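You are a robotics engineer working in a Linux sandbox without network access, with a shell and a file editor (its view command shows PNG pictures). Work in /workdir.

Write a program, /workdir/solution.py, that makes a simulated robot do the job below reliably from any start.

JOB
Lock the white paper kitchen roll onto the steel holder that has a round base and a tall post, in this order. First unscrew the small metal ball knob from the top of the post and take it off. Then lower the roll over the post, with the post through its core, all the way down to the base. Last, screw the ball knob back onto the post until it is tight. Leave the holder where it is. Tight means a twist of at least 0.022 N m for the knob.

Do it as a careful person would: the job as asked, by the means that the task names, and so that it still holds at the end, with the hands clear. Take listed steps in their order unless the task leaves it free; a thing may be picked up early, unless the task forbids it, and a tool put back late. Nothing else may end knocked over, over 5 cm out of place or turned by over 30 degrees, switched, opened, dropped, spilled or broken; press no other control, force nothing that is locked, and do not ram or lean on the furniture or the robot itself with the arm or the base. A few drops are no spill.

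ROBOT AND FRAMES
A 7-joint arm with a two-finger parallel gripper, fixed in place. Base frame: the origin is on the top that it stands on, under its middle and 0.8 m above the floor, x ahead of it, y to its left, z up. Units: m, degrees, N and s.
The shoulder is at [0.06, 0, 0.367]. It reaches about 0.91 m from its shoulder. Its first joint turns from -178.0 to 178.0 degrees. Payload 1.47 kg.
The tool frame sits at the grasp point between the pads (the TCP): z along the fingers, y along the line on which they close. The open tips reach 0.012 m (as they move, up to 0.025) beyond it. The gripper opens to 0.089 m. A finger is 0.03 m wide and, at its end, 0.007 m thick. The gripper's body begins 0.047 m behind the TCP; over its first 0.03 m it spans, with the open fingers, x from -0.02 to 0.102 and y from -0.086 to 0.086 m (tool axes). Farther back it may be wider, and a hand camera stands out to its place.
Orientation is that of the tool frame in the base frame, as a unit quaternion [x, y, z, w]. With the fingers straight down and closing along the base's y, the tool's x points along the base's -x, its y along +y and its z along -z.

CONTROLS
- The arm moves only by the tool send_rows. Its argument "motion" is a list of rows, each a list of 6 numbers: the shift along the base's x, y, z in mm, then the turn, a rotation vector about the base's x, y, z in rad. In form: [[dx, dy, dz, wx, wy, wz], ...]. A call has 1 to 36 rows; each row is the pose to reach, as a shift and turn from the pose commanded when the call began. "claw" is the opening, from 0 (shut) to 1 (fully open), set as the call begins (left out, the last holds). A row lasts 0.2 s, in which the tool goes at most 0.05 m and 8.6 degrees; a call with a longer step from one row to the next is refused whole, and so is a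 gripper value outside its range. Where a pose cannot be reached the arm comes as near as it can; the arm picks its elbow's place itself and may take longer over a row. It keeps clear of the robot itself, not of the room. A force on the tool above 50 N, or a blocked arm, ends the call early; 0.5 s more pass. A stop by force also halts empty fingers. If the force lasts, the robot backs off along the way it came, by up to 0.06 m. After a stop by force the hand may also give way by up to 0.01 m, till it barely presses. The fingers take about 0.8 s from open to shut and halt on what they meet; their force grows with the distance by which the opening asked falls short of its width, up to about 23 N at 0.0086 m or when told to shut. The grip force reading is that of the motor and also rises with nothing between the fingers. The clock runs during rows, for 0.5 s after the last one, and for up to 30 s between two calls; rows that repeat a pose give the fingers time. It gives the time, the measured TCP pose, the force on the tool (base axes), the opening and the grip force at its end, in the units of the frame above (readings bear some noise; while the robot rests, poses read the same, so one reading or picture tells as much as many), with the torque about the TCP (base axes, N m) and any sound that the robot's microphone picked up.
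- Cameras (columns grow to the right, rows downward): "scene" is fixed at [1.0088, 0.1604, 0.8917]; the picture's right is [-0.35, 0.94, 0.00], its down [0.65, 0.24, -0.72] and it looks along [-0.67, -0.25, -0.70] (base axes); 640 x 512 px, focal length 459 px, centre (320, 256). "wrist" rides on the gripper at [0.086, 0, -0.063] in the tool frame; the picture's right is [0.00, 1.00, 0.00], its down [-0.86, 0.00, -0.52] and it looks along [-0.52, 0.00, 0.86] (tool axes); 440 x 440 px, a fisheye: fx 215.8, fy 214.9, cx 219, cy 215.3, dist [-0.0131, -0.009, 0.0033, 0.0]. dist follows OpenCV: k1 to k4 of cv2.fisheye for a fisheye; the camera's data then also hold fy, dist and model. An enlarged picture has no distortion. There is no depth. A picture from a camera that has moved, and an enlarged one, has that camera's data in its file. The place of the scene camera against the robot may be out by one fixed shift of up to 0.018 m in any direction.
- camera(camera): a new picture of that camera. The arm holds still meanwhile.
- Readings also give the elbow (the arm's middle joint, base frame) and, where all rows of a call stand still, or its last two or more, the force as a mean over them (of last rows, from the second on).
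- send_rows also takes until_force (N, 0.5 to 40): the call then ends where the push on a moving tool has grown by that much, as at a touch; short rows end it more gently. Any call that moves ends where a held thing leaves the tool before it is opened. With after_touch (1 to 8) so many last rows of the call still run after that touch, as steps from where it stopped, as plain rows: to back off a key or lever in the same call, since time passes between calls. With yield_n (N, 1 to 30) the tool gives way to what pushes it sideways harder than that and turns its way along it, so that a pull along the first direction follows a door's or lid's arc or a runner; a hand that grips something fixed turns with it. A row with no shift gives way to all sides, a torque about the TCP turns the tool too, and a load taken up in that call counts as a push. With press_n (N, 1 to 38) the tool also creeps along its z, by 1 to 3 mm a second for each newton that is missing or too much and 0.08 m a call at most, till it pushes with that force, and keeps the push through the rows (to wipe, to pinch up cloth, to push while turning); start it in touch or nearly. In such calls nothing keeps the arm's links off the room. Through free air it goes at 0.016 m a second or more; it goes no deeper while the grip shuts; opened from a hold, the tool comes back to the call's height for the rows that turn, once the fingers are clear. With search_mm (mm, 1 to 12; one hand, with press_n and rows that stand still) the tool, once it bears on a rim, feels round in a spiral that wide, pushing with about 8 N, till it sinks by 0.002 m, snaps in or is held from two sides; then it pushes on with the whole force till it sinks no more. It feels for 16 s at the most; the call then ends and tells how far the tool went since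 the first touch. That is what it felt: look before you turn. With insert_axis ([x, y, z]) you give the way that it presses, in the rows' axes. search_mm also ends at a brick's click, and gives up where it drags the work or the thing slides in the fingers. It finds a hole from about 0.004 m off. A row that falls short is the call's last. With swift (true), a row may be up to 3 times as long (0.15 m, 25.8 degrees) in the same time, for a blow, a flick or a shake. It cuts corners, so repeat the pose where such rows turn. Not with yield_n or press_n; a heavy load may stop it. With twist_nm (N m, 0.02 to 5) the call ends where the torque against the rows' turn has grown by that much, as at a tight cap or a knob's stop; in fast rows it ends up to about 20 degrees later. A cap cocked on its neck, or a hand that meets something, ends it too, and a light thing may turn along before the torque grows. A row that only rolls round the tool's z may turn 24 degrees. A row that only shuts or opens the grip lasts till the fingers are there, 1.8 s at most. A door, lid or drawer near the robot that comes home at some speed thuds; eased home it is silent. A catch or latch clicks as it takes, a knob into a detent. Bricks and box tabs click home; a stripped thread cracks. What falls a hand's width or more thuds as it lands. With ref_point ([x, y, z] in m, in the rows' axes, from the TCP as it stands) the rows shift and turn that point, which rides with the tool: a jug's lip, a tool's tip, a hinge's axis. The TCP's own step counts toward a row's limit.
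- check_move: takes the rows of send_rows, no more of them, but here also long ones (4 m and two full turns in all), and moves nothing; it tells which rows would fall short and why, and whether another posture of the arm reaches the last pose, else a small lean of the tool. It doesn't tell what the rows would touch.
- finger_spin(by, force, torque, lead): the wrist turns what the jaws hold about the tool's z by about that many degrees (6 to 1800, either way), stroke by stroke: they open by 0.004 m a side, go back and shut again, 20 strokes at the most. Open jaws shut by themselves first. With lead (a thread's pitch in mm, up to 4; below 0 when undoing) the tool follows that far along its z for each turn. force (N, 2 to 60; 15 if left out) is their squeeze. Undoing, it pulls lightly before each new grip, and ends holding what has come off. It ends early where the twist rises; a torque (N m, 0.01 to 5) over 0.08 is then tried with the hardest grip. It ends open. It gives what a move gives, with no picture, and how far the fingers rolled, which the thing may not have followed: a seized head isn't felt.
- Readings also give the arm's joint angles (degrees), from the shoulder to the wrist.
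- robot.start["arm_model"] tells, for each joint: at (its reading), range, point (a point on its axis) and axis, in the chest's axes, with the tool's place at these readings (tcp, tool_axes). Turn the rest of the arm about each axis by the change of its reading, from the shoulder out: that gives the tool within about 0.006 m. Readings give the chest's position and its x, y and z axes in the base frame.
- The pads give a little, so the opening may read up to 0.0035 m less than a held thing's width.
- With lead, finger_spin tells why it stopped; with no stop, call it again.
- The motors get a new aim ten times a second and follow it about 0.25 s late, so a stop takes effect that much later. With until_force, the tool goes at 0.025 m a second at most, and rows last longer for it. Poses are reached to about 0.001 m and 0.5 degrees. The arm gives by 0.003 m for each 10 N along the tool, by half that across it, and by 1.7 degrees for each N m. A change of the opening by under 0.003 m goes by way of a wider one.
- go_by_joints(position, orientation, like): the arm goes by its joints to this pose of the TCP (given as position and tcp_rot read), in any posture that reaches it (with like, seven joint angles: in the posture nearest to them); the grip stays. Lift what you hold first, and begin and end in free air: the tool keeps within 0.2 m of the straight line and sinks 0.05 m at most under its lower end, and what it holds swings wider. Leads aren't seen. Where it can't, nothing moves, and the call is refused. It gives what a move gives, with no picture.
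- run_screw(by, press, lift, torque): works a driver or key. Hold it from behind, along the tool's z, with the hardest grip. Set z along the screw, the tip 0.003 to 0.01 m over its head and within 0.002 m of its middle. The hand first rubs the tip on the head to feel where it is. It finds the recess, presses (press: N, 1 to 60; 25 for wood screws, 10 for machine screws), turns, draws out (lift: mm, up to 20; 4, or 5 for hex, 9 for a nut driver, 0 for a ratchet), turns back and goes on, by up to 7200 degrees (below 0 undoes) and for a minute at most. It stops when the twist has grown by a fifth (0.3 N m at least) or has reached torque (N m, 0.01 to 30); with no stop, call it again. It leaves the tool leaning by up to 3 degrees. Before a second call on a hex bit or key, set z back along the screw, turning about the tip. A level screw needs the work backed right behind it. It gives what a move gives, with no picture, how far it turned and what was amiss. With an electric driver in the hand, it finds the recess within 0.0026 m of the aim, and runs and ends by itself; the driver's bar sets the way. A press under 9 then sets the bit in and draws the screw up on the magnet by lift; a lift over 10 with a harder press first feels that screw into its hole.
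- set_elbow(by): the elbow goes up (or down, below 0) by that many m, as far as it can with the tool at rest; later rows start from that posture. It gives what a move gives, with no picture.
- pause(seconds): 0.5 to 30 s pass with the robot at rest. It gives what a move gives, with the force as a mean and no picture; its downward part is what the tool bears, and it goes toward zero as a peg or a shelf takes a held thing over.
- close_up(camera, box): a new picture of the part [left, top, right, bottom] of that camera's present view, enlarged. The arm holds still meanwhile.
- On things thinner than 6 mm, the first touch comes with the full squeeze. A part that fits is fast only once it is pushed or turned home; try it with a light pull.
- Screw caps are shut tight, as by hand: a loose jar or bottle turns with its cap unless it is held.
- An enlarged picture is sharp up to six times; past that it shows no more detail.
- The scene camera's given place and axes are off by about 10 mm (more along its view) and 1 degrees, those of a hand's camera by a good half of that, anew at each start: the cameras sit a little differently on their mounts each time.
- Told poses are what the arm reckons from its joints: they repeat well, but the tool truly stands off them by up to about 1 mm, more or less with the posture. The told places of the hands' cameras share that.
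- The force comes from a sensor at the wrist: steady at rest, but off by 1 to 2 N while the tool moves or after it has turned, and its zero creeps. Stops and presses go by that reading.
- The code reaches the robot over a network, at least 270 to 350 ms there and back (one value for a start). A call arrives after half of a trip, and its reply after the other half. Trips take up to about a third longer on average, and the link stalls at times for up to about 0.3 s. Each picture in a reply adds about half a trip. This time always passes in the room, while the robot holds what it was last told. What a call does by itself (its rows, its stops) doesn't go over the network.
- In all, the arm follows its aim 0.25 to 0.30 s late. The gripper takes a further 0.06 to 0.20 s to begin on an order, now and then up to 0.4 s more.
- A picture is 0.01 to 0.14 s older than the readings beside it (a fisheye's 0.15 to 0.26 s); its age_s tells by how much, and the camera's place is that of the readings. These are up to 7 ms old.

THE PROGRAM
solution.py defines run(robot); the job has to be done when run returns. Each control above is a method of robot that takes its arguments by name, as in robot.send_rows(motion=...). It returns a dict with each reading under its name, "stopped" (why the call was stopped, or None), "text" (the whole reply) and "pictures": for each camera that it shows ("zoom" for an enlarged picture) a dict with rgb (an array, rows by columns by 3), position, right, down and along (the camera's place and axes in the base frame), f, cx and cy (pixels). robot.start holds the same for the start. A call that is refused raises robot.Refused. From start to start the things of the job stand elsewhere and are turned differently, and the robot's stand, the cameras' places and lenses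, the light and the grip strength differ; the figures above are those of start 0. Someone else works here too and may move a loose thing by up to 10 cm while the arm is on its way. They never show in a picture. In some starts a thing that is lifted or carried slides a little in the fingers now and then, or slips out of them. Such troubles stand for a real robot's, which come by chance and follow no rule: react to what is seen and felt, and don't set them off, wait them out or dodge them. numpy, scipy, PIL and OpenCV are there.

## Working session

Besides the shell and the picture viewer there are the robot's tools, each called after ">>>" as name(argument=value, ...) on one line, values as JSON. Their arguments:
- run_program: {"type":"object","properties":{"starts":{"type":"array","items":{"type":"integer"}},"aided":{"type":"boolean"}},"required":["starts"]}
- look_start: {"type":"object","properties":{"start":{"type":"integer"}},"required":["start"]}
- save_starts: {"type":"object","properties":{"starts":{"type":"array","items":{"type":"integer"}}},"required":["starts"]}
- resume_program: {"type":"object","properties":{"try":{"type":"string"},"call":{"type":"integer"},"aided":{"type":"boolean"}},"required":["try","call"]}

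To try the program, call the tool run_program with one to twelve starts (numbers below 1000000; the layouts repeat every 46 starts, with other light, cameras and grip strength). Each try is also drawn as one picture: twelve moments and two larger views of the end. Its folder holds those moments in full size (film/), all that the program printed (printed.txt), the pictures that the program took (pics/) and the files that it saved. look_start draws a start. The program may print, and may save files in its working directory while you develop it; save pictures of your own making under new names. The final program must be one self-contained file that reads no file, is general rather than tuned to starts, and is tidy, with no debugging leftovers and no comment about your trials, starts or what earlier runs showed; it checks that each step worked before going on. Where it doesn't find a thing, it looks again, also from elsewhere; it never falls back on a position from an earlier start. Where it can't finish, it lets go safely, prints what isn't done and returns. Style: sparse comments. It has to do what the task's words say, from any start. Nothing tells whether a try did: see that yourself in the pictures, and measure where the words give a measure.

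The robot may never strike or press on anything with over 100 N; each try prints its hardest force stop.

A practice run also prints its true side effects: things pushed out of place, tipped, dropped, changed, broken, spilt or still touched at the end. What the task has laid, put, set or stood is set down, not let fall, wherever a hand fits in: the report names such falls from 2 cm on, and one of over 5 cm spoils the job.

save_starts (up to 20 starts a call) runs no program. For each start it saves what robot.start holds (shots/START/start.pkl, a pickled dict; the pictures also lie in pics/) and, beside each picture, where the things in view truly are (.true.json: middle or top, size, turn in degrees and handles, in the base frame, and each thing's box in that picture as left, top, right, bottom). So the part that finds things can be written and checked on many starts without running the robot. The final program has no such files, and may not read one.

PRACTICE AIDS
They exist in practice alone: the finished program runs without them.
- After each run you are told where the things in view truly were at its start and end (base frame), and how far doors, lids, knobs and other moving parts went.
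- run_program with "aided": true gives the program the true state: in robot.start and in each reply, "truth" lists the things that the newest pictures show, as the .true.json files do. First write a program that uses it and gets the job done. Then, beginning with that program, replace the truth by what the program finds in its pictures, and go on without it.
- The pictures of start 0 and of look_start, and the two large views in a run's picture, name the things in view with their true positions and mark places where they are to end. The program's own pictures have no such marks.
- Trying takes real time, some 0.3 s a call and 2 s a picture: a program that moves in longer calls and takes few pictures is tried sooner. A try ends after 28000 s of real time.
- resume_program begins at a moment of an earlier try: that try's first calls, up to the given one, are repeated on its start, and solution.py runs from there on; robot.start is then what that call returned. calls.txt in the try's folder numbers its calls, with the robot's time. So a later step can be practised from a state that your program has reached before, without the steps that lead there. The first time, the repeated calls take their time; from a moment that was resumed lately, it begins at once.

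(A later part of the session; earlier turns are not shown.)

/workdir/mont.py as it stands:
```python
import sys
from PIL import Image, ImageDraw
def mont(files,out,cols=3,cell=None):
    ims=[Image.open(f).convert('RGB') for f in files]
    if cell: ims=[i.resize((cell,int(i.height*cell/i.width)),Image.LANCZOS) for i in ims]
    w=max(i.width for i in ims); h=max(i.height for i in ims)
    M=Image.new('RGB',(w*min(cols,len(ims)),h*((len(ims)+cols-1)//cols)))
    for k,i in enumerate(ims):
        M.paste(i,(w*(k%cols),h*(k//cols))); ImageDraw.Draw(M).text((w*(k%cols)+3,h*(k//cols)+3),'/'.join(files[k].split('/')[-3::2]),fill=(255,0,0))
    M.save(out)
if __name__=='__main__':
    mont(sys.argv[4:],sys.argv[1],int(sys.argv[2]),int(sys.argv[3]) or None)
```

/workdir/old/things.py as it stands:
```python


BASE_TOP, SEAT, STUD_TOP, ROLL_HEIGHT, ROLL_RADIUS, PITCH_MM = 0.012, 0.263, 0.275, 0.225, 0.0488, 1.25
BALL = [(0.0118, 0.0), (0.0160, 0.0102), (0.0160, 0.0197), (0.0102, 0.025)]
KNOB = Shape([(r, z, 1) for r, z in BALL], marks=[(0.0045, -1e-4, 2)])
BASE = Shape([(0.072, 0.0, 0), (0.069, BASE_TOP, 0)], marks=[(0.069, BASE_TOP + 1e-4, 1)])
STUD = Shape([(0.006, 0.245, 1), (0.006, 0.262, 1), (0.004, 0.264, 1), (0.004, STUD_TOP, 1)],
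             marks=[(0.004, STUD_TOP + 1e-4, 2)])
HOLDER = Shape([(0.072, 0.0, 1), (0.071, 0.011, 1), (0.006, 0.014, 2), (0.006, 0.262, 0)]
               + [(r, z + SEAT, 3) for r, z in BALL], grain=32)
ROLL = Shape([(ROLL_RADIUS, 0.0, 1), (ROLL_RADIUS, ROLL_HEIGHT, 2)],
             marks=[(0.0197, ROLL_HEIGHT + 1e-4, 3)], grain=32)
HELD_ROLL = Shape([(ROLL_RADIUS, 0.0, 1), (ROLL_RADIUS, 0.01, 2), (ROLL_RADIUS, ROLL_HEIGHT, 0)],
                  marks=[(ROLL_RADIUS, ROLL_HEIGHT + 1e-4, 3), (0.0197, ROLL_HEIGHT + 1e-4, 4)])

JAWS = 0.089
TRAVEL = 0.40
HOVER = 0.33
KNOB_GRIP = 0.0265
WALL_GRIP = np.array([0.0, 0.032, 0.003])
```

```bash
cd /workdir && grep -B6 -A2 "^LOST" runs/024_start15/log.txt | cut -c1-210 | sed 's/J \[[^]]*\]//' ; echo ======; grep -B4 -A1 "^LOST" runs/024_start6/log.txt | cut -c1-250| sed 's/J \[[^]]*\]//'; echo =====; sed -n '/^base off/,/^roll on/p' runs/024_start6/log.txt | cut -c1-250| sed 's/J \[[^]]*\]//'; grep -A8 "^touched" runs/024_start6/log.txt | cut -c1-230| sed 's/J \[[^]]*\]//'
```

```text
  . 464.4 [0.484, 0.0515, 0.0674]  F [-0.02, 0.08, -0.21] T 0.0 op 0.05    
  . 467.8 [0.4846, 0.0515, 0.0263]  F [0.1, -0.1, 0.0] T 0.01 op 0.05    
  . 469.1 [0.4842, 0.0525, 0.0264]  F [0.2, -0.3, 0.1] T 0.0 op 0.05    
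  . 470.4 [0.4847, 0.0517, 0.0262]  F [0.0, -0.7, -0.4] T 0.0 op 0.05    
  . 472.9 [0.4847, 0.0516, 0.0262]  F [0.16, -0.54, -0.4] T 0.0 op 0.0326    
  . 475.1 [0.484, 0.0516, 0.077]  F [0.2, -0.2, -0.3] T 0.0 op 0.0 stopped in row 4: the held thing left the tool; the commande   [('stand', [0.227, -0.012, 0.138], 0, -123.0), ('rol
LOST [0.4844 0.0516 0.    ]
  . 478.8 [0.4842, 0.0522, 0.3294]  F [0.0, -0.3, -0.2] T 0.0 op 0.0    
  . 480.9 [0.484, 0.0519, 0.4011]  F [0.2, -0.1, -0.1] T 0.0 op 0.0    
--
knob err [-0.0012 -0.0006 -0.0005]
  . 509.2 [0.4821, 0.0461, 0.0664]  F [0.09, 0.2, -0.09] T 0.0 op 0.0496    
  . 512.3 [0.4816, 0.0463, 0.0267]  F [0.2, 0.3, -0.2] T 0.01 op 0.0496    
  . 515.1 [0.4816, 0.0463, 0.0268]  F [-0.07, 0.32, 0.0] T 0.0 op 0.0314    
  . 516.8 [0.482, 0.0471, 0.0768]  F [0.0, 0.1, 0.0] T 0.0 op 0.0314    
  . 520.1 [0.4844, 0.0466, 0.2966]  F [0.3, -0.1, 2.9] T 0.03 op 0.0 stopped in row 13: the held thing left the tool; the command   [('stand', [0.227, -0.012, 0.138], 0, -123.0), ('ro
LOST [0.4832 0.0469 0.    ]
  . 522.4 [0.4818, 0.0467, 0.3968]  F [0.0, 0.2, 0.3] T 0.01 op 0.0    
  . 525.5 [0.4819, 0.0467, 0.3966]  F [0.0, 0.02, 0.16] T 0.01 op 0.0888    
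--
  . 551.2 [0.4811, 0.0473, 0.0663]  F [-0.08, 0.27, 0.03] T 0.0 op 0.0496    
  . 554.3 [0.4814, 0.0476, 0.0267]  F [-0.2, -0.5, 0.1] T 0.0 op 0.0496    
  . 555.7 [0.4818, 0.0469, 0.0264]  F [-0.1, 0.0, -0.3] T 0.0 op 0.0496    
  . 557.1 [0.4811, 0.0477, 0.0265]  F [0.0, -0.2, -0.1] T 0.0 op 0.0496    
  . 559.6 [0.4812, 0.0477, 0.0264]  F [0.11, -0.09, -0.07] T 0.01 op 0.0326    
  . 561.4 [0.481, 0.0475, 0.0764]  F [-0.2, -0.3, -0.2] T 0.0 op 0.0    
LOST [0.4811 0.0476 0.    ]
  . 562.4 [0.4815, 0.0476, 0.0765]  F [0.5, 0.2, 0.3] T -0.01 op 0.0 stopped in row 1: the held thing left the tool; the commande   [('stand', [0.227, -0.012, 0.138], 0, -123.0), ('r
  . 566.1 [0.4803, 0.0475, 0.3301]  F [-0.1, -0.5, -0.2] T 0.0 op 0.0    
======
  . 334.5 [0.4467, -0.4198, 0.2285]  F [-0.48, -0.04, 0.78] T 0.0 op 0.0315    
  . 336.6 [0.4465, -0.4193, 0.2484]  F [-0.4, 0.3, -1.5] T 0.01 op 0.0319    
  . 338.9 [0.4473, -0.4213, 0.3079]  F [-0.2, 0.1, -1.4] T 0.01 op 0.0315    
  . 341.7 [0.3772, -0.3725, 0.3885]  F [-0.3, -0.4, 1.2] T -0.01 op 0.0 stopped in row 9: the held thing left the tool; the commande   [('stand', [0.149, -0.181, 0.138], 0, 62.0), ('roll', [0.447, -0.433, 0.113], 0, -1
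LOST [ 0.4123 -0.3969  0.    ]
  . 343.4 [0.3764, -0.3726, 0.3981]  F [-0.2, -0.1, 0.2] T -0.01 op 0.0    
--
  . 360.6 [0.4246, -0.409, 0.228]  F [0.22, 0.03, 0.1] T 0.01 op 0.0304    
  . 362.6 [0.4239, -0.4087, 0.2475]  F [0.4, -0.2, -1.8] T 0.0 op 0.0304    
  . 365.1 [0.4226, -0.4086, 0.308]  F [0.6, -0.5, -1.7] T 0.0 op 0.0304    
  . 368.2 [0.3445, -0.349, 0.4007]  F [0.1, 0.3, 1.7] T 0.0 op 0.0 stopped in row 10: the held thing left the tool; the command   [('stand', [0.149, -0.181, 0.138], 0, 62.0), ('roll', [0.411, -0.416, 0.113], 0, -150.
LOST [ 0.3835 -0.3788  0.    ]
  . 371.2 [0.3444, -0.3487, 0.3996]  F [0.27, -0.1, 0.15] T 0.0 op 0.0889    
--
  . 464.9 [0.3672, -0.276, 0.0265]  F [-0.1, 0.4, 0.2] T 0.0 op 0.0505    
  . 467.5 [0.3671, -0.2759, 0.0265]  F [0.02, 0.26, 0.22] T -0.01 op 0.0312    
  . 469.2 [0.366, -0.276, 0.0764]  F [-0.1, 0.1, -0.1] T 0.0 op 0.0312    
  . 472.8 [0.3678, -0.2777, 0.3103]  F [0.5, -0.7, 2.4] T 0.0 op 0.0 stopped in row 14: the held thing left the tool; the command   [('stand', [0.149, -0.181, 0.138], 0, 62.0), ('roll', [0.155, -0.176, 0.125], 0, 109.
LOST [ 0.3669 -0.2769  0.    ]
  . 474.9 [0.3671, -0.2764, 0.3979]  F [0.2, -0.1, 0.1] T -0.01 op 0.0    
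=====
base off [-0.0009 -0.0024  0.    ]
  . 399.3 [0.1779, -0.1652, 0.5104]  F [-0.3, 0.2, -2.0] T 0.0 op 0.0312    
  . 403.9 [0.1785, -0.1663, 0.4743]  F [0.0, 0.1, -1.5] T 0.0 op 0.0312    
  . 410.8 [0.1784, -0.1666, 0.3277]  F [0.1, -0.2, -1.6] T 0.0 op 0.0312    
  . 412.8 [0.1815, -0.1626, 0.3121]  F [0.1, 0.2, -1.4] T 0.0 op 0.0312    
  . 415.9 [0.182, -0.164, 0.2665]  F [-0.2, 0.0, -1.5] T 0.0 op 0.0312    
  . 419.1 [0.1825, -0.1639, 0.2561]  F [0.2, 0.1, -1.6] T -0.01 op 0.0312 stopped in row 12: the force on the tool changed by as much    [('stand', [0.149, -0.181, 0.138], 0, 62.0), ('roll', [0.153, -0.178, 0.14], 0, 
left to fall 0.0171
  . 420.4 [0.1822, -0.1633, 0.2569]  F [0.3, 0.2, -1.9] T 0.0 op 0.0312    
  . 423.1 [0.1841, -0.1622, 0.2572]  F [0.09, -0.25, 0.02] T 0.0 op 0.0388    
  . 426.2 [0.1847, -0.1619, 0.3297]  F [-0.3, -0.2, -0.1] T -0.01 op 0.0388    
  . 428.2 [0.1491, -0.1811, 0.3302]  F [0.3, -0.1, 0.0] T -0.01 op 0.0885    
measure KNOB 0.21 0.24 [ 0.1384 -0.1814  0.247 ]
measure STUD 0.83 0.85 [ 0.1485 -0.1814  0.0002]
stud off [-0.0005 -0.0005  0.    ] [-0.0005 -0.0003]
pick_out ROLL [0.73, 0.22, 0.16, 0.15] 0.74 [ 0.154  -0.1757  0.0124]
roll on? 0.7432 [0.0067 0.0026 0.0155]
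touched at 0.2704
  . 533.7 [0.1489, -0.1816, 0.2981]  F [0.9, 3.6, -1.3] T 0.01 op 0.0308    
  . 536.6 [0.1483, -0.1818, 0.3031]  F [-0.2, 0.2, -0.5] T -0.02 op 0.0308    
  . 538.4 [0.1482, -0.1818, 0.3301]  F [0.2, 0.2, -0.5] T 0.0 op 0.0308    
  . 544.5 [0.1482, -0.1813, 0.3301]  F [0.6, -1.2, 0.3] T 0.0 op 0.0308    
measure STUD 0.78 0.81 [ 0.1483 -0.1816 -0.0004]
stud off [ 0.0003 -0.      0.    ] [-0.0005 -0.0005]
measure KNOB 0.82 0.74 [ 0.1459 -0.1827  0.3024]
held knob [-0.0028  0.0002  0.0277] true (array([-0.0015,  0.0001,  0.0276]), 1)
--
touched at 0.2746
  . 570.3 [0.1504, -0.1807, 0.2975]  F [-0.69, -0.26, 4.54] T -0.01 op 0.0308    
  . 573.9 [0.1502, -0.1843, 0.2976]  F [-1.3, 5.1, 7.4] T -0.01 op 0.0308    
  . 576.0 [0.1498, -0.1835, 0.2972]  F [1.1, 2.7, 0.4] T 0.01 op 0.0308 stopped in row 6: the force on the tool changed by as much a   [('stand', [0.149, -0.181, 0.138], 0, 63.0), ('roll', [0.155
  . 577.3 [0.1498, -0.1849, 0.2979]  F [0.6, 3.5, 1.7] T -0.01 op 0.0308    
  . 579.8 [0.1501, -0.1852, 0.2975]  F [0.19, 0.72, -0.1] T 0.01 op 0.0505    
  . 581.7 [0.1502, -0.1853, 0.3305]  F [0.1, -0.1, -0.2] T 0.0 op 0.0505    
  . 583.5 [0.1483, -0.1818, 0.3301]  F [0.2, 0.0, -0.2] T 0.0 op 0.0889    
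measure KNOB 0.78 0.79 [ 0.1492 -0.1811  0.2695]
```

```bash
cd /workdir && ls runs/024_start8/pics/*.png | tail -n 18 | xargs -n1 basename | tr '\n' ' '; echo; ls runs/024_start15/pics/*.png | xargs -n1 basename | tr '\n' ' ' | sed 's/.png//g'; python3 mont.py a.png 6 220 $(ls runs/024_start8/pics/*zoom.png | tail -n 9) $(ls runs/024_start15/pics/*zoom.png | tail -n 22 | head -n 15); grep -h "^left to" runs/024*/log.txt | tr '\n' ' '; grep -h "^shiny" runs/024_start15/log.txt
```

```text
028_wrist.png 029_zoom.png 051_wrist.png 052_zoom.png 053_zoom.png 056_wrist.png 057_zoom.png 060_wrist.png 061_zoom.png 062_zoom.png 063_zoom.png 064_zoom.png 066_wrist.png 071_wrist.png 072_zoom.png 077_wrist.png 082_wrist.png 083_zoom.png 
000_scene 000_wrist 002_scene 004_wrist 008_wrist 009_zoom 010_zoom 012_wrist 013_zoom 014_zoom 017_wrist 018_zoom 019_zoom 020_scene 024_wrist 028_wrist 029_zoom 048_wrist 062_wrist 064_wrist 073_wrist 074_zoom 086_wrist 087_zoom 088_zoom 092_wrist 093_zoom 094_zoom 096_wrist 101_wrist 102_zoom 114_wrist 115_zoom 116_zoom 119_wrist 124_wrist 125_zoom 135_wrist 136_zoom 137_zoom 139_wrist 145_wrist 146_zoom 158_wrist 159_zoom 160_zoom 163_wrist 164_zoom 166_wrist 167_zoom 168_zoom 169_zoom 170_zoom 172_wrist 177_wrist 178_zoom 187_wrist 200_wrist 201_zoom 202_zoom 204_wrist 210_wrist 211_zoom 221_wrist 222_zoom 223_zoom 234_wrist 235_zoom 276_wrist 277_zoom left to fall 0.0166 left to fall 0.0034 left to fall 0.0239 left to fall 0.0163 left to fall 0.0171 shiny 0.59 0.32 0.08 [0.4853 0.0527 0.0125]
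shiny 0.62 0.35 0.08 [0.4816 0.0452 0.0125]
shiny 0.64 0.39 0.08 [0.4804 0.0459 0.0125]
shiny 0.47 0.73 0.08 [0.4746 0.0133 0.0125]
shiny 0.46 0.67 0.08 [ 0.2534 -0.0927  0.0125]
shiny 0.43 0.56 0.09 [0.4755 0.0164 0.0125]
shiny 0.37 0.22 0.1 [0.2072 0.0683 0.0125]
shiny 0.33 0.35 0.12 [ 0.1887 -0.0872  0.0125]
shiny 0.6 0.29 0.1 [0.4099 0.072  0.0125]
```

View /workdir/a.png

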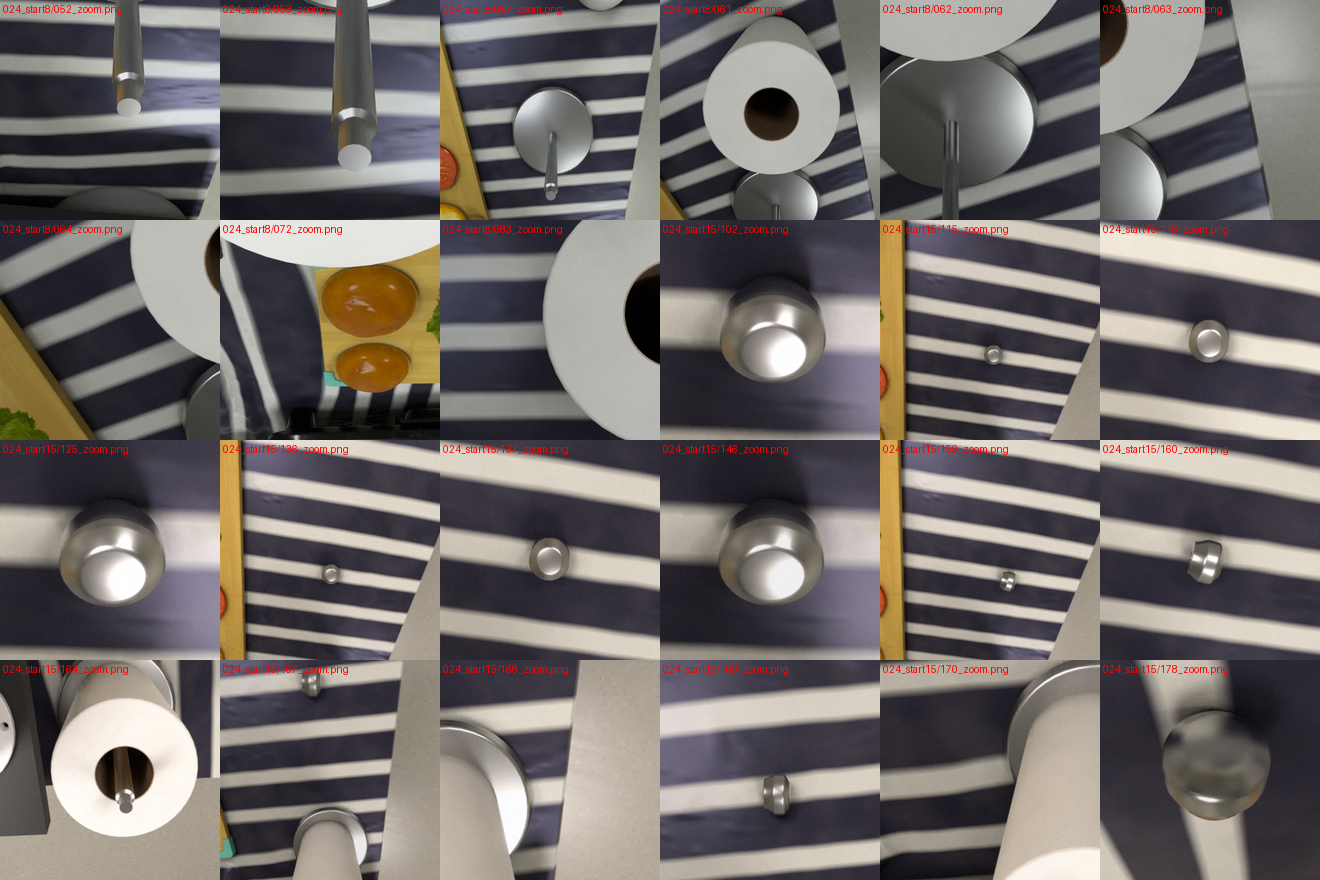

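```bash
cd /workdir && wc -l parts/*.py && cat parts/vision.py parts/things.py
```

```text
   43 parts/dev.py
  651 parts/job.py
  313 parts/motion.py
   33 parts/things.py
  317 parts/vision.py
 1357 total
from copy import copy
from itertools import combinations

import cv2
import numpy as np
from scipy.optimize import least_squares
from scipy.spatial.transform import Rotation as Rot

UP = np.array([0.0, 0.0, 1.0])


def unit(v):
    return v / (np.linalg.norm(v, axis=-1, keepdims=True) + 1e-12)


def at(p, z):
    return np.array([p[0], p[1], z])


def apart(a, b):
    return np.linalg.norm((a - b)[..., :2], axis=-1)


def wrap(angle):
    return (angle + 180.0) % 360.0 - 180.0


def compass(n):
    a = 2 * np.pi * np.arange(n) / n
    return np.c_[np.cos(a), np.sin(a), 0 * a]


def first(row):
    return row[0]


class Shape:
    """A round body: rows of (radius, height, part) from its foot up; part 0 is not looked for."""

    def __init__(self, profile, marks=(), grain=48):
        rows = np.array(profile, float)
        self.r, self.z, self.part = rows[:, 0], rows[:, 1], rows[:, 2].astype(int)
        self.marks, self.grain = marks, grain
        self.middle = 0.5 * (self.z[0] + self.z[-1])
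        faces = unit(np.c_[np.diff(self.z), -np.diff(self.r)])
        self.faces = np.vstack([[0, -1], faces, [0, 1]])

    def outline(self, foot, axis, eye, fine=1):
        """Points, tangents and parts of the outline that an eye sees."""
        sight = eye - foot
        high = sight @ axis
        e1 = unit(sight - high * axis + 1e-9 * np.cross(axis, [1.0, 0.3, 0.0]))
        frame = np.array([e1, np.cross(axis, e1), axis])
        far = sight @ e1
        a = (np.arange(self.grain * fine) + 0.5) * 2 * np.pi / (self.grain * fine)
        c, s = np.cos(a), np.sin(a)
        out = []

        def ring(r, z, part, keep):
            out.append(np.c_[r * c, r * s, z + 0 * c, -s, c, 0 * c, part + 0 * c][keep])

        for i, (r, z, part) in enumerate(zip(self.r, self.z, self.part)):
            lo, hi = self.faces[i], self.faces[i + 1]
            if part and lo[0] * hi[1] - lo[1] * hi[0] > 0:
                front = [n[0] * (far * c - r) + n[1] * (high - z) > 0 for n in (lo, hi)]
                ring(r, z, part, front[0] != front[1])
            if part and i + 1 < len(self.r) and hi[0] > 0.1:
                cos = (r - hi[1] / hi[0] * (high - z)) / max(far, 1e-6)
                dr, dz = self.r[i + 1] - r, self.z[i + 1] - z
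                n = int(np.clip(np.hypot(dr, dz) / r * self.grain / 8, 1, 14) * fine)
                t = (np.arange(n) + 0.5) / n
                for sin in (np.sqrt(1 - cos ** 2) * np.array([1, -1]) if abs(cos) < 1 else ()):
                    along = np.tile([dr * cos, dr * sin, dz, part], (n, 1))
                    out.append(np.c_[(r + t * dr) * cos, (r + t * dr) * sin, z + t * dz, along])
        for r, z, part in self.marks:
            ring(r, z, part, slice(None))
        out = np.vstack(out)
        out = out[~self.hides(out[:, :3], np.array([far, 0, high]))]
        return foot + out[:, :3] @ frame, unit(out[:, 3:6]) @ frame, out[:, 6].astype(int)

    def hides(self, points, eye):
        ray = eye - points
        rise = np.where(np.abs(ray[:, 2:]) < 1e-6, 1e-6, ray[:, 2:])
        ends = (self.z - points[:, 2:]) / rise
        lo, hi = np.minimum(ends[:, :-1], ends[:, 1:]), np.maximum(ends[:, :-1], ends[:, 1:])
        near = -np.sum(points[:, :2] * ray[:, :2], 1) / (np.sum(ray[:, :2] ** 2, 1) + 1e-12)
        t = np.hstack([ends, np.clip(near[:, None], lo, hi)])
        q = points[:, None] + t[..., None] * ray[:, None]
        solid = np.hstack([self.r + 0 * ends, np.interp(q[:, len(self.r):, 2], self.z, self.r)])
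        return np.any((t > 1e-3) & (t < 1) & (np.hypot(q[..., 0], q[..., 1]) < solid - 2e-4), 1)


class View:
    """A picture with its camera. tool is the hand's orientation, for a camera that rides on it."""

    def __init__(self, picture, tool=Rot.identity(), mount=np.zeros(6)):
        self.pic, self.tool = picture, tool
        self.rgb = np.asarray(picture["rgb"])
        self.fisheye = picture.get("model") == "fisheye"
        self.aim(mount)
        h, w = self.rgb.shape[:2]
        self.valid = np.zeros((h, w), np.float32)
        self.valid[3:-3, 3:-3] = 1
        if self.fisheye:
            v, u = np.mgrid[:h, :w]
            self.valid *= (np.hypot(u - w / 2, v - h / 2) < 0.505 * w) & (v < 0.8 * h)
        tone = np.sqrt(self.rgb.astype(np.float32) + 10)
        tone = cv2.GaussianBlur(tone, (0, 0), 0.7 if self.fisheye else 0.9)
        self.gx = cv2.Sobel(tone, cv2.CV_32F, 1, 0, scale=1 / 8)
        self.gy = cv2.Sobel(tone, cv2.CV_32F, 0, 1, scale=1 / 8)
        slope = np.sqrt((self.gx ** 2 + self.gy ** 2).mean(2))
        self.faint = float(np.clip(4 * np.percentile(slope[self.valid > 0], 25), 0.05, 0.16))

    def aim(self, mount):
        """mount: the camera's shift and turn, in tool axes, against what it tells."""
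        self.eye = self.pic["position"] + self.tool.apply(mount[:3])
        told = np.array([self.pic[k] for k in ("right", "down", "along")], float)
        self.axes = Rot.from_rotvec(self.tool.apply(mount[3:])).apply(told)

    def squeezed(self, middle, factors):
        """This view of a soft thing that is scaled about middle by factors along the tool's axes."""
        flat = self.tool.as_matrix() @ np.diag(factors) @ self.tool.as_matrix().T
        view = copy(self)
        view.eye, view.axes = middle + np.linalg.solve(flat, self.eye - middle), self.axes @ flat
        return view

    def project(self, points):
        q = (points - self.eye) @ self.axes.T
        p = self.pic
        if self.fisheye:
            r = np.hypot(q[..., 0], q[..., 1]) + 1e-9
            t = np.minimum(np.arctan2(r, q[..., 2]), 1.5)
            k, t2 = p["dist"], t * t
            scale = t * (1 + t2 * (k[0] + t2 * (k[1] + t2 * (k[2] + t2 * k[3])))) / r
        else:
            scale = 1 / np.maximum(q[..., 2], 1e-3)
        return np.stack([p["cx"] - 0.5 + p["f"] * q[..., 0] * scale,
                         p["cy"] - 0.5 + p.get("fy", p["f"]) * q[..., 1] * scale], -1)

    @staticmethod
    def sample(image, uv):
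        return cv2.remap(image, np.atleast_2d(uv[..., 0]).astype(np.float32),
                         np.atleast_2d(uv[..., 1]).astype(np.float32), cv2.INTER_LINEAR)

    def sees(self, points):
        return self.sample(self.valid, self.project(np.atleast_2d(points)))[0] > 0.5

    def normals(self, points, tangents):
        d = unit(self.project(points + 1e-4 * tangents) - self.project(points))
        return np.c_[d[:, 1], -d[:, 0]]

    def grain(self, blur):
        """The edges' direction as a doubled angle, of length 1 where it is clear."""
        xx, yy, xy = [cv2.GaussianBlur(m.mean(2), (0, 0), blur)
                      for m in (self.gx ** 2, self.gy ** 2, self.gx * self.gy)]
        weight = self.valid / (xx + yy + self.faint ** 2)
        return np.dstack([(xx - yy) * weight, 2 * xy * weight, self.valid])

    def edges(self, uv, normals, reach):
        """Distance along each normal to the likeliest edge, and that edge's strength (0 to 1)."""
        steps = np.arange(-int(reach) - 2, int(reach) + 3)
        line = uv[:, None] + steps[:, None] * normals[:, None]
        gx, gy = self.sample(self.gx, line), self.sample(self.gy, line)
        nx, ny = normals[:, :1, None], normals[:, 1:, None]
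        across = np.sqrt(((gx * nx + gy * ny) ** 2).mean(2))
        along = np.sqrt(((gx * ny - gy * nx) ** 2).mean(2))
        left, mid, right = across[:, :-2], across[:, 1:-1], across[:, 2:]
        clean = np.maximum(mid - 2 * along[:, 1:-1], 0)
        strength = clean / (clean + self.faint) * (mid >= left) * (mid > right)
        strength = strength * self.sample(self.valid, line)[:, 1:-1]
        k = np.argmax(strength * np.exp(-0.5 * (steps[1:-1] / reach) ** 2), 1)
        i = np.arange(len(k))
        bend = np.minimum(left[i, k] - 2 * mid[i, k] + right[i, k], -1e-6)
        return steps[1:-1][k] + np.clip(0.5 * (left - right)[i, k] / bend, -0.5, 0.5), strength[i, k]


def rate(view, field, shape, foot, axis, offsets):
    """How well the outline lies along the picture's edges at each offset: 0 by chance, 1 at best."""
    points, tangents, part = shape.outline(foot, axis, view.eye)
    if not len(points):
        return np.zeros(len(offsets))
    n = view.normals(points, tangents)
    got = view.sample(field, view.project(points + offsets[:, None]))
    agree = got[..., 0] * (n[:, 0] ** 2 - n[:, 1] ** 2) + got[..., 1] * 2 * n[:, 0] * n[:, 1]
    parts = [agree[:, part == k].sum(1) / (0.5 * got[:, part == k, 2].sum(1) + 0.5 * np.sum(part == k) + 2)
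             for k in np.unique(part)]
    return 0.6 * np.mean(parts, 0) + 0.4 * np.min(parts, 0)


def search(view, shape, centre, span, step, axis=UP, blur=1.0, keep=4, gap=0.04, where=None):
    """The places around centre, at its height, whose outline fits best: (score, foot), best first."""
    field = view.grain(blur)
    cells = int(np.ceil(span / (10 * step) - 0.5))
    within = np.mgrid[-4.5:5, -4.5:5, 0:1].reshape(3, -1).T * step
    scores, feet = [], []
    for cell in np.mgrid[-cells:cells + 1, -cells:cells + 1, 0:1].reshape(3, -1).T * 10 * step:
        foot = centre + cell
        if np.linalg.norm(cell) > span + 7 * step or (where and not where(foot)):
            continue
        if view.sees(foot + np.outer([shape.z[0], shape.z[-1]], axis)).any():
            scores.append(rate(view, field, shape, foot, axis, within))
            feet.append(foot + within)
    found = []
    if scores:
        scores, feet = np.concatenate(scores), np.vstack(feet)
        while len(found) < keep and scores.max() > 0:
            best = int(np.argmax(scores))
            found.append((float(scores[best]), feet[best]))
            scores[np.linalg.norm(feet - feet[best], axis=1) < gap] = -1
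    return found


def snap(view, shape, foot, axis, span, depth):
    """The best place within span across the line of sight and depth along it: (score, foot)."""
    sight = foot + shape.middle * axis - view.eye
    far = np.linalg.norm(sight)
    side = unit(np.cross(view.axes[1], sight))
    frame = np.array([side, np.cross(unit(sight), side), unit(sight)])
    pixel = far / view.pic["f"]
    for step in (max(span / 9, pixel), pixel):
        deep = min(step * far / shape.r.max(), depth / 2) + 1e-9
        n, m = int(np.ceil(span / step)), int(round(depth / deep))
        offsets = np.mgrid[-n:n + 1, -n:n + 1, -m:m + 1].reshape(3, -1).T * [step, step, deep] @ frame
        scores = rate(view, view.grain(0.6 * step / pixel + 0.3), shape, foot, axis, offsets)
        foot, span, depth = foot + offsets[np.argmax(scores)], 1.5 * step, min(depth, 1.5 * deep)
    return float(scores.max()), foot


def fit(views, shape, foot, axis=UP, shift=(0.01, 0.01, 0.01), tilt=0.0, reach=4.0):
    """Pull a shape's outline onto the edges nearby. Gives its foot, its axis and the share matched."""
    middle = shape.middle
    pivot = foot + middle * axis
    across = unit(np.cross(axis, np.eye(3)[np.argmin(np.abs(axis))]))
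    hinges = np.array([across, np.cross(axis, across)])
    spread = np.r_[shift, np.radians([tilt, tilt])]
    x = np.zeros(5)
    for width in list(np.geomspace(reach, 1.6, 6)) + [1.6]:
        centre = pivot + x[:3] * spread[:3]
        now = Rot.from_rotvec(x[3:] * spread[3:] @ hinges).apply(axis)
        rows, gaps, weights, hits = [], [], [], []
        for view in views:
            points, tangents, _ = shape.outline(centre - middle * now, now, view.eye, fine=3)
            keep = view.sees(points) if len(points) else []
            if np.sum(keep) < 8:
                continue
            points, n = points[keep], view.normals(points[keep], tangents[keep])
            uv = view.project(points)
            gap, strength = view.edges(uv, n, width)
            moves = list(np.eye(3)) + [np.cross(h, points - centre) for h in hinges]
            slopes = [np.sum((view.project(points + 1e-5 * m) - uv) * n, 1) / 1e-5 for m in moves]
            rows.append(np.array(slopes).T * spread)
            gaps.append(gap)
            weights.append(strength)
            hits.append((np.abs(gap) < 1.3) & (strength > 0.3))
        if not rows:
            return foot, axis, 0.0
        rows, gaps, weights = np.vstack(rows), np.concatenate(gaps), np.concatenate(weights)
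        dx = np.zeros(5)
        for soft in (0.6 * width, 0.4 * width, 0.3 * width, 0.3 * width):
            w = weights / (1 + ((gaps - rows @ dx) / soft) ** 2) ** 2 * 0.3
            dx = np.linalg.solve(rows.T @ (w[:, None] * rows) + np.eye(5), rows.T @ (w * gaps) - x)
        x += dx
    now = Rot.from_rotvec(x[3:] * spread[3:] @ hinges).apply(axis)
    return pivot + x[:3] * spread[:3] - middle * now, now, float(np.concatenate(hits).mean())


def refine(view, shape, foot, axis, **how):
    """Fit a guess and rate it: (score, middle, axis)."""
    foot, axis, _ = fit([view], shape, foot, axis, **how)
    score = rate(view, view.grain(0.9), shape, foot, axis, np.zeros((1, 3)))[0]
    return float(score), foot + shape.middle * axis, axis


def slide(view, point, z):
    """Move a point along the line of sight to height z."""
    return view.eye + (point - view.eye) * (z - view.eye[2]) / (point[2] - view.eye[2])


def solve_mount(sightings, guess):
    """The hand camera's mount and the post's place from (view, seen point, true height, doubt in range)."""
    def misses(x):
        out = [x[:3] / 0.006, x[3:6] / 0.012]
        for view, seen, z, doubt in sightings:
            ray = Rot.from_rotvec(view.tool.apply(x[3:6])).apply(seen - view.eye)
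            miss = view.eye + view.tool.apply(x[:3]) + ray - at(x[6:], z)
            deep = miss @ unit(ray)
            out += [(miss - deep * unit(ray)) / (0.002 * np.linalg.norm(ray)), [deep / doubt]]
        return np.concatenate(out)

    best = least_squares(misses, np.r_[np.zeros(6), guess[:2]], loss="soft_l1", x_scale=0.001)
    return best.x[:6], at(best.x[6:], 0), float(np.abs(best.fun[6:]).max())


def bare_table(views, cell=0.004):
    """The bare points of the table, and how far it is bare round each of them."""
    grid = np.mgrid[-0.4:0.95:cell, -0.8:0.8:cell, 0:1][..., 0].transpose(1, 2, 0)

    def near(image):
        return cv2.GaussianBlur(image.astype(np.float32), (0, 0), 0.016 / cell)

    maps = []
    for view in views:
        uv = view.project(grid)
        seen = view.sample(view.valid, uv) * (uv[..., 1] < 0.57 * len(view.rgb))
        seen *= unit(view.eye - grid)[..., 2] > 0.55
        grey = cv2.GaussianBlur(view.sample(np.log(view.rgb.astype(np.float32) + 15).mean(2), uv), (0, 0), 0.8)
        maps.append((view.eye, near(seen) > 0.9, grey - near(grey)))

    # Only what lies in the table's plane looks the same from two places.
    agree, votes = np.zeros(grid.shape[:2]), np.zeros(grid.shape[:2])
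    for (eye1, seen1, a), (eye2, seen2, b) in combinations(maps, 2):
        if apart(eye1, eye2) > 0.08:
            votes += seen1 & seen2
            agree += seen1 & seen2 & (near(a * b) > 0.8 * np.sqrt(near(a * a) * near(b * b)) + 0.004)
    bare = (agree >= 1) & (agree >= 0.4 * votes)
    room = cv2.distanceTransform(bare.astype(np.uint8), cv2.DIST_L2, 5) * cell
    return grid[bare], room[bare]


BASE_TOP, SEAT, STUD_TOP, THREAD_MM = 0.012, 0.263, 0.275, 1.25
ROLL_HEIGHT, ROLL_RADIUS, CORE_RADIUS = 0.225, 0.0488, 0.0197
BALL = [(0.0118, 0.0), (0.0160, 0.0102), (0.0160, 0.0197), (0.0102, 0.025)]
STAND = [(0.072, 0.0, 1), (0.071, 0.011, 1), (0.006, 0.014, 2), (0.006, 0.262, 0)]

KNOB = Shape([(r, z, 1) for r, z in BALL], marks=[(0.0045, -1e-4, 2)])
PLAIN_KNOB = Shape([(r, z, 1) for r, z in BALL])
BASE = Shape([(0.072, 0.0, 0), (0.069, BASE_TOP, 0)], marks=[(0.069, BASE_TOP + 1e-4, 1)])
STUD = Shape([(0.006, 0.245, 1), (0.006, 0.262, 1), (0.004, 0.264, 1), (0.004, STUD_TOP, 1)],
             marks=[(0.004, STUD_TOP + 1e-4, 2)])
HOLDER = Shape(STAND + [(r, z + SEAT, 3) for r, z in BALL], grain=32)
BARE_HOLDER = Shape(STAND, grain=32)
ROLL = Shape([(ROLL_RADIUS, 0.0, 1), (ROLL_RADIUS, ROLL_HEIGHT, 2)],
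             marks=[(CORE_RADIUS, ROLL_HEIGHT + 1e-4, 3)], grain=32)
HELD_ROLL = Shape([(ROLL_RADIUS, 0.0, 1), (ROLL_RADIUS, 0.01, 2), (ROLL_RADIUS, ROLL_HEIGHT, 0)],
                  marks=[(ROLL_RADIUS, ROLL_HEIGHT + 1e-4, 3), (CORE_RADIUS, ROLL_HEIGHT + 1e-4, 4)])
FALLEN_ROLL = Shape([(ROLL_RADIUS, 0.0, 1), (ROLL_RADIUS, 0.001, 2), (ROLL_RADIUS, ROLL_HEIGHT, 3)], grain=32)

JAWS = 0.089
TRAVEL = 0.40
HOVER = 0.33
KNOB_GRIP = 0.0265
WALL_GRIP = np.array([0.0, 0.032, 0.003])
PITCHES = (-22, 55)

# The hand as balls in the tool's axes: x, y, z, radius.
HAND = np.array([(0, side * y, z, r) for side in (1, -1) for y, z, r in
                 ((0.028, 0.008, 0.015), (0.035, -0.012, 0.016), (0.05, -0.035, 0.02),
                  (0.064, -0.062, 0.022), (0.032, -0.062, 0.022), (0.03, -0.09, 0.03))]
                + [(0, 0, -0.062, 0.022), (0.04, 0, -0.07, 0.022), (0.082, 0, -0.07, 0.025), (0, 0, -0.095, 0.036),
                   (0, 0, -0.125, 0.042), (0, 0, -0.16, 0.044), (0, 0, -0.2, 0.046), (0, 0, -0.24, 0.048)])
```

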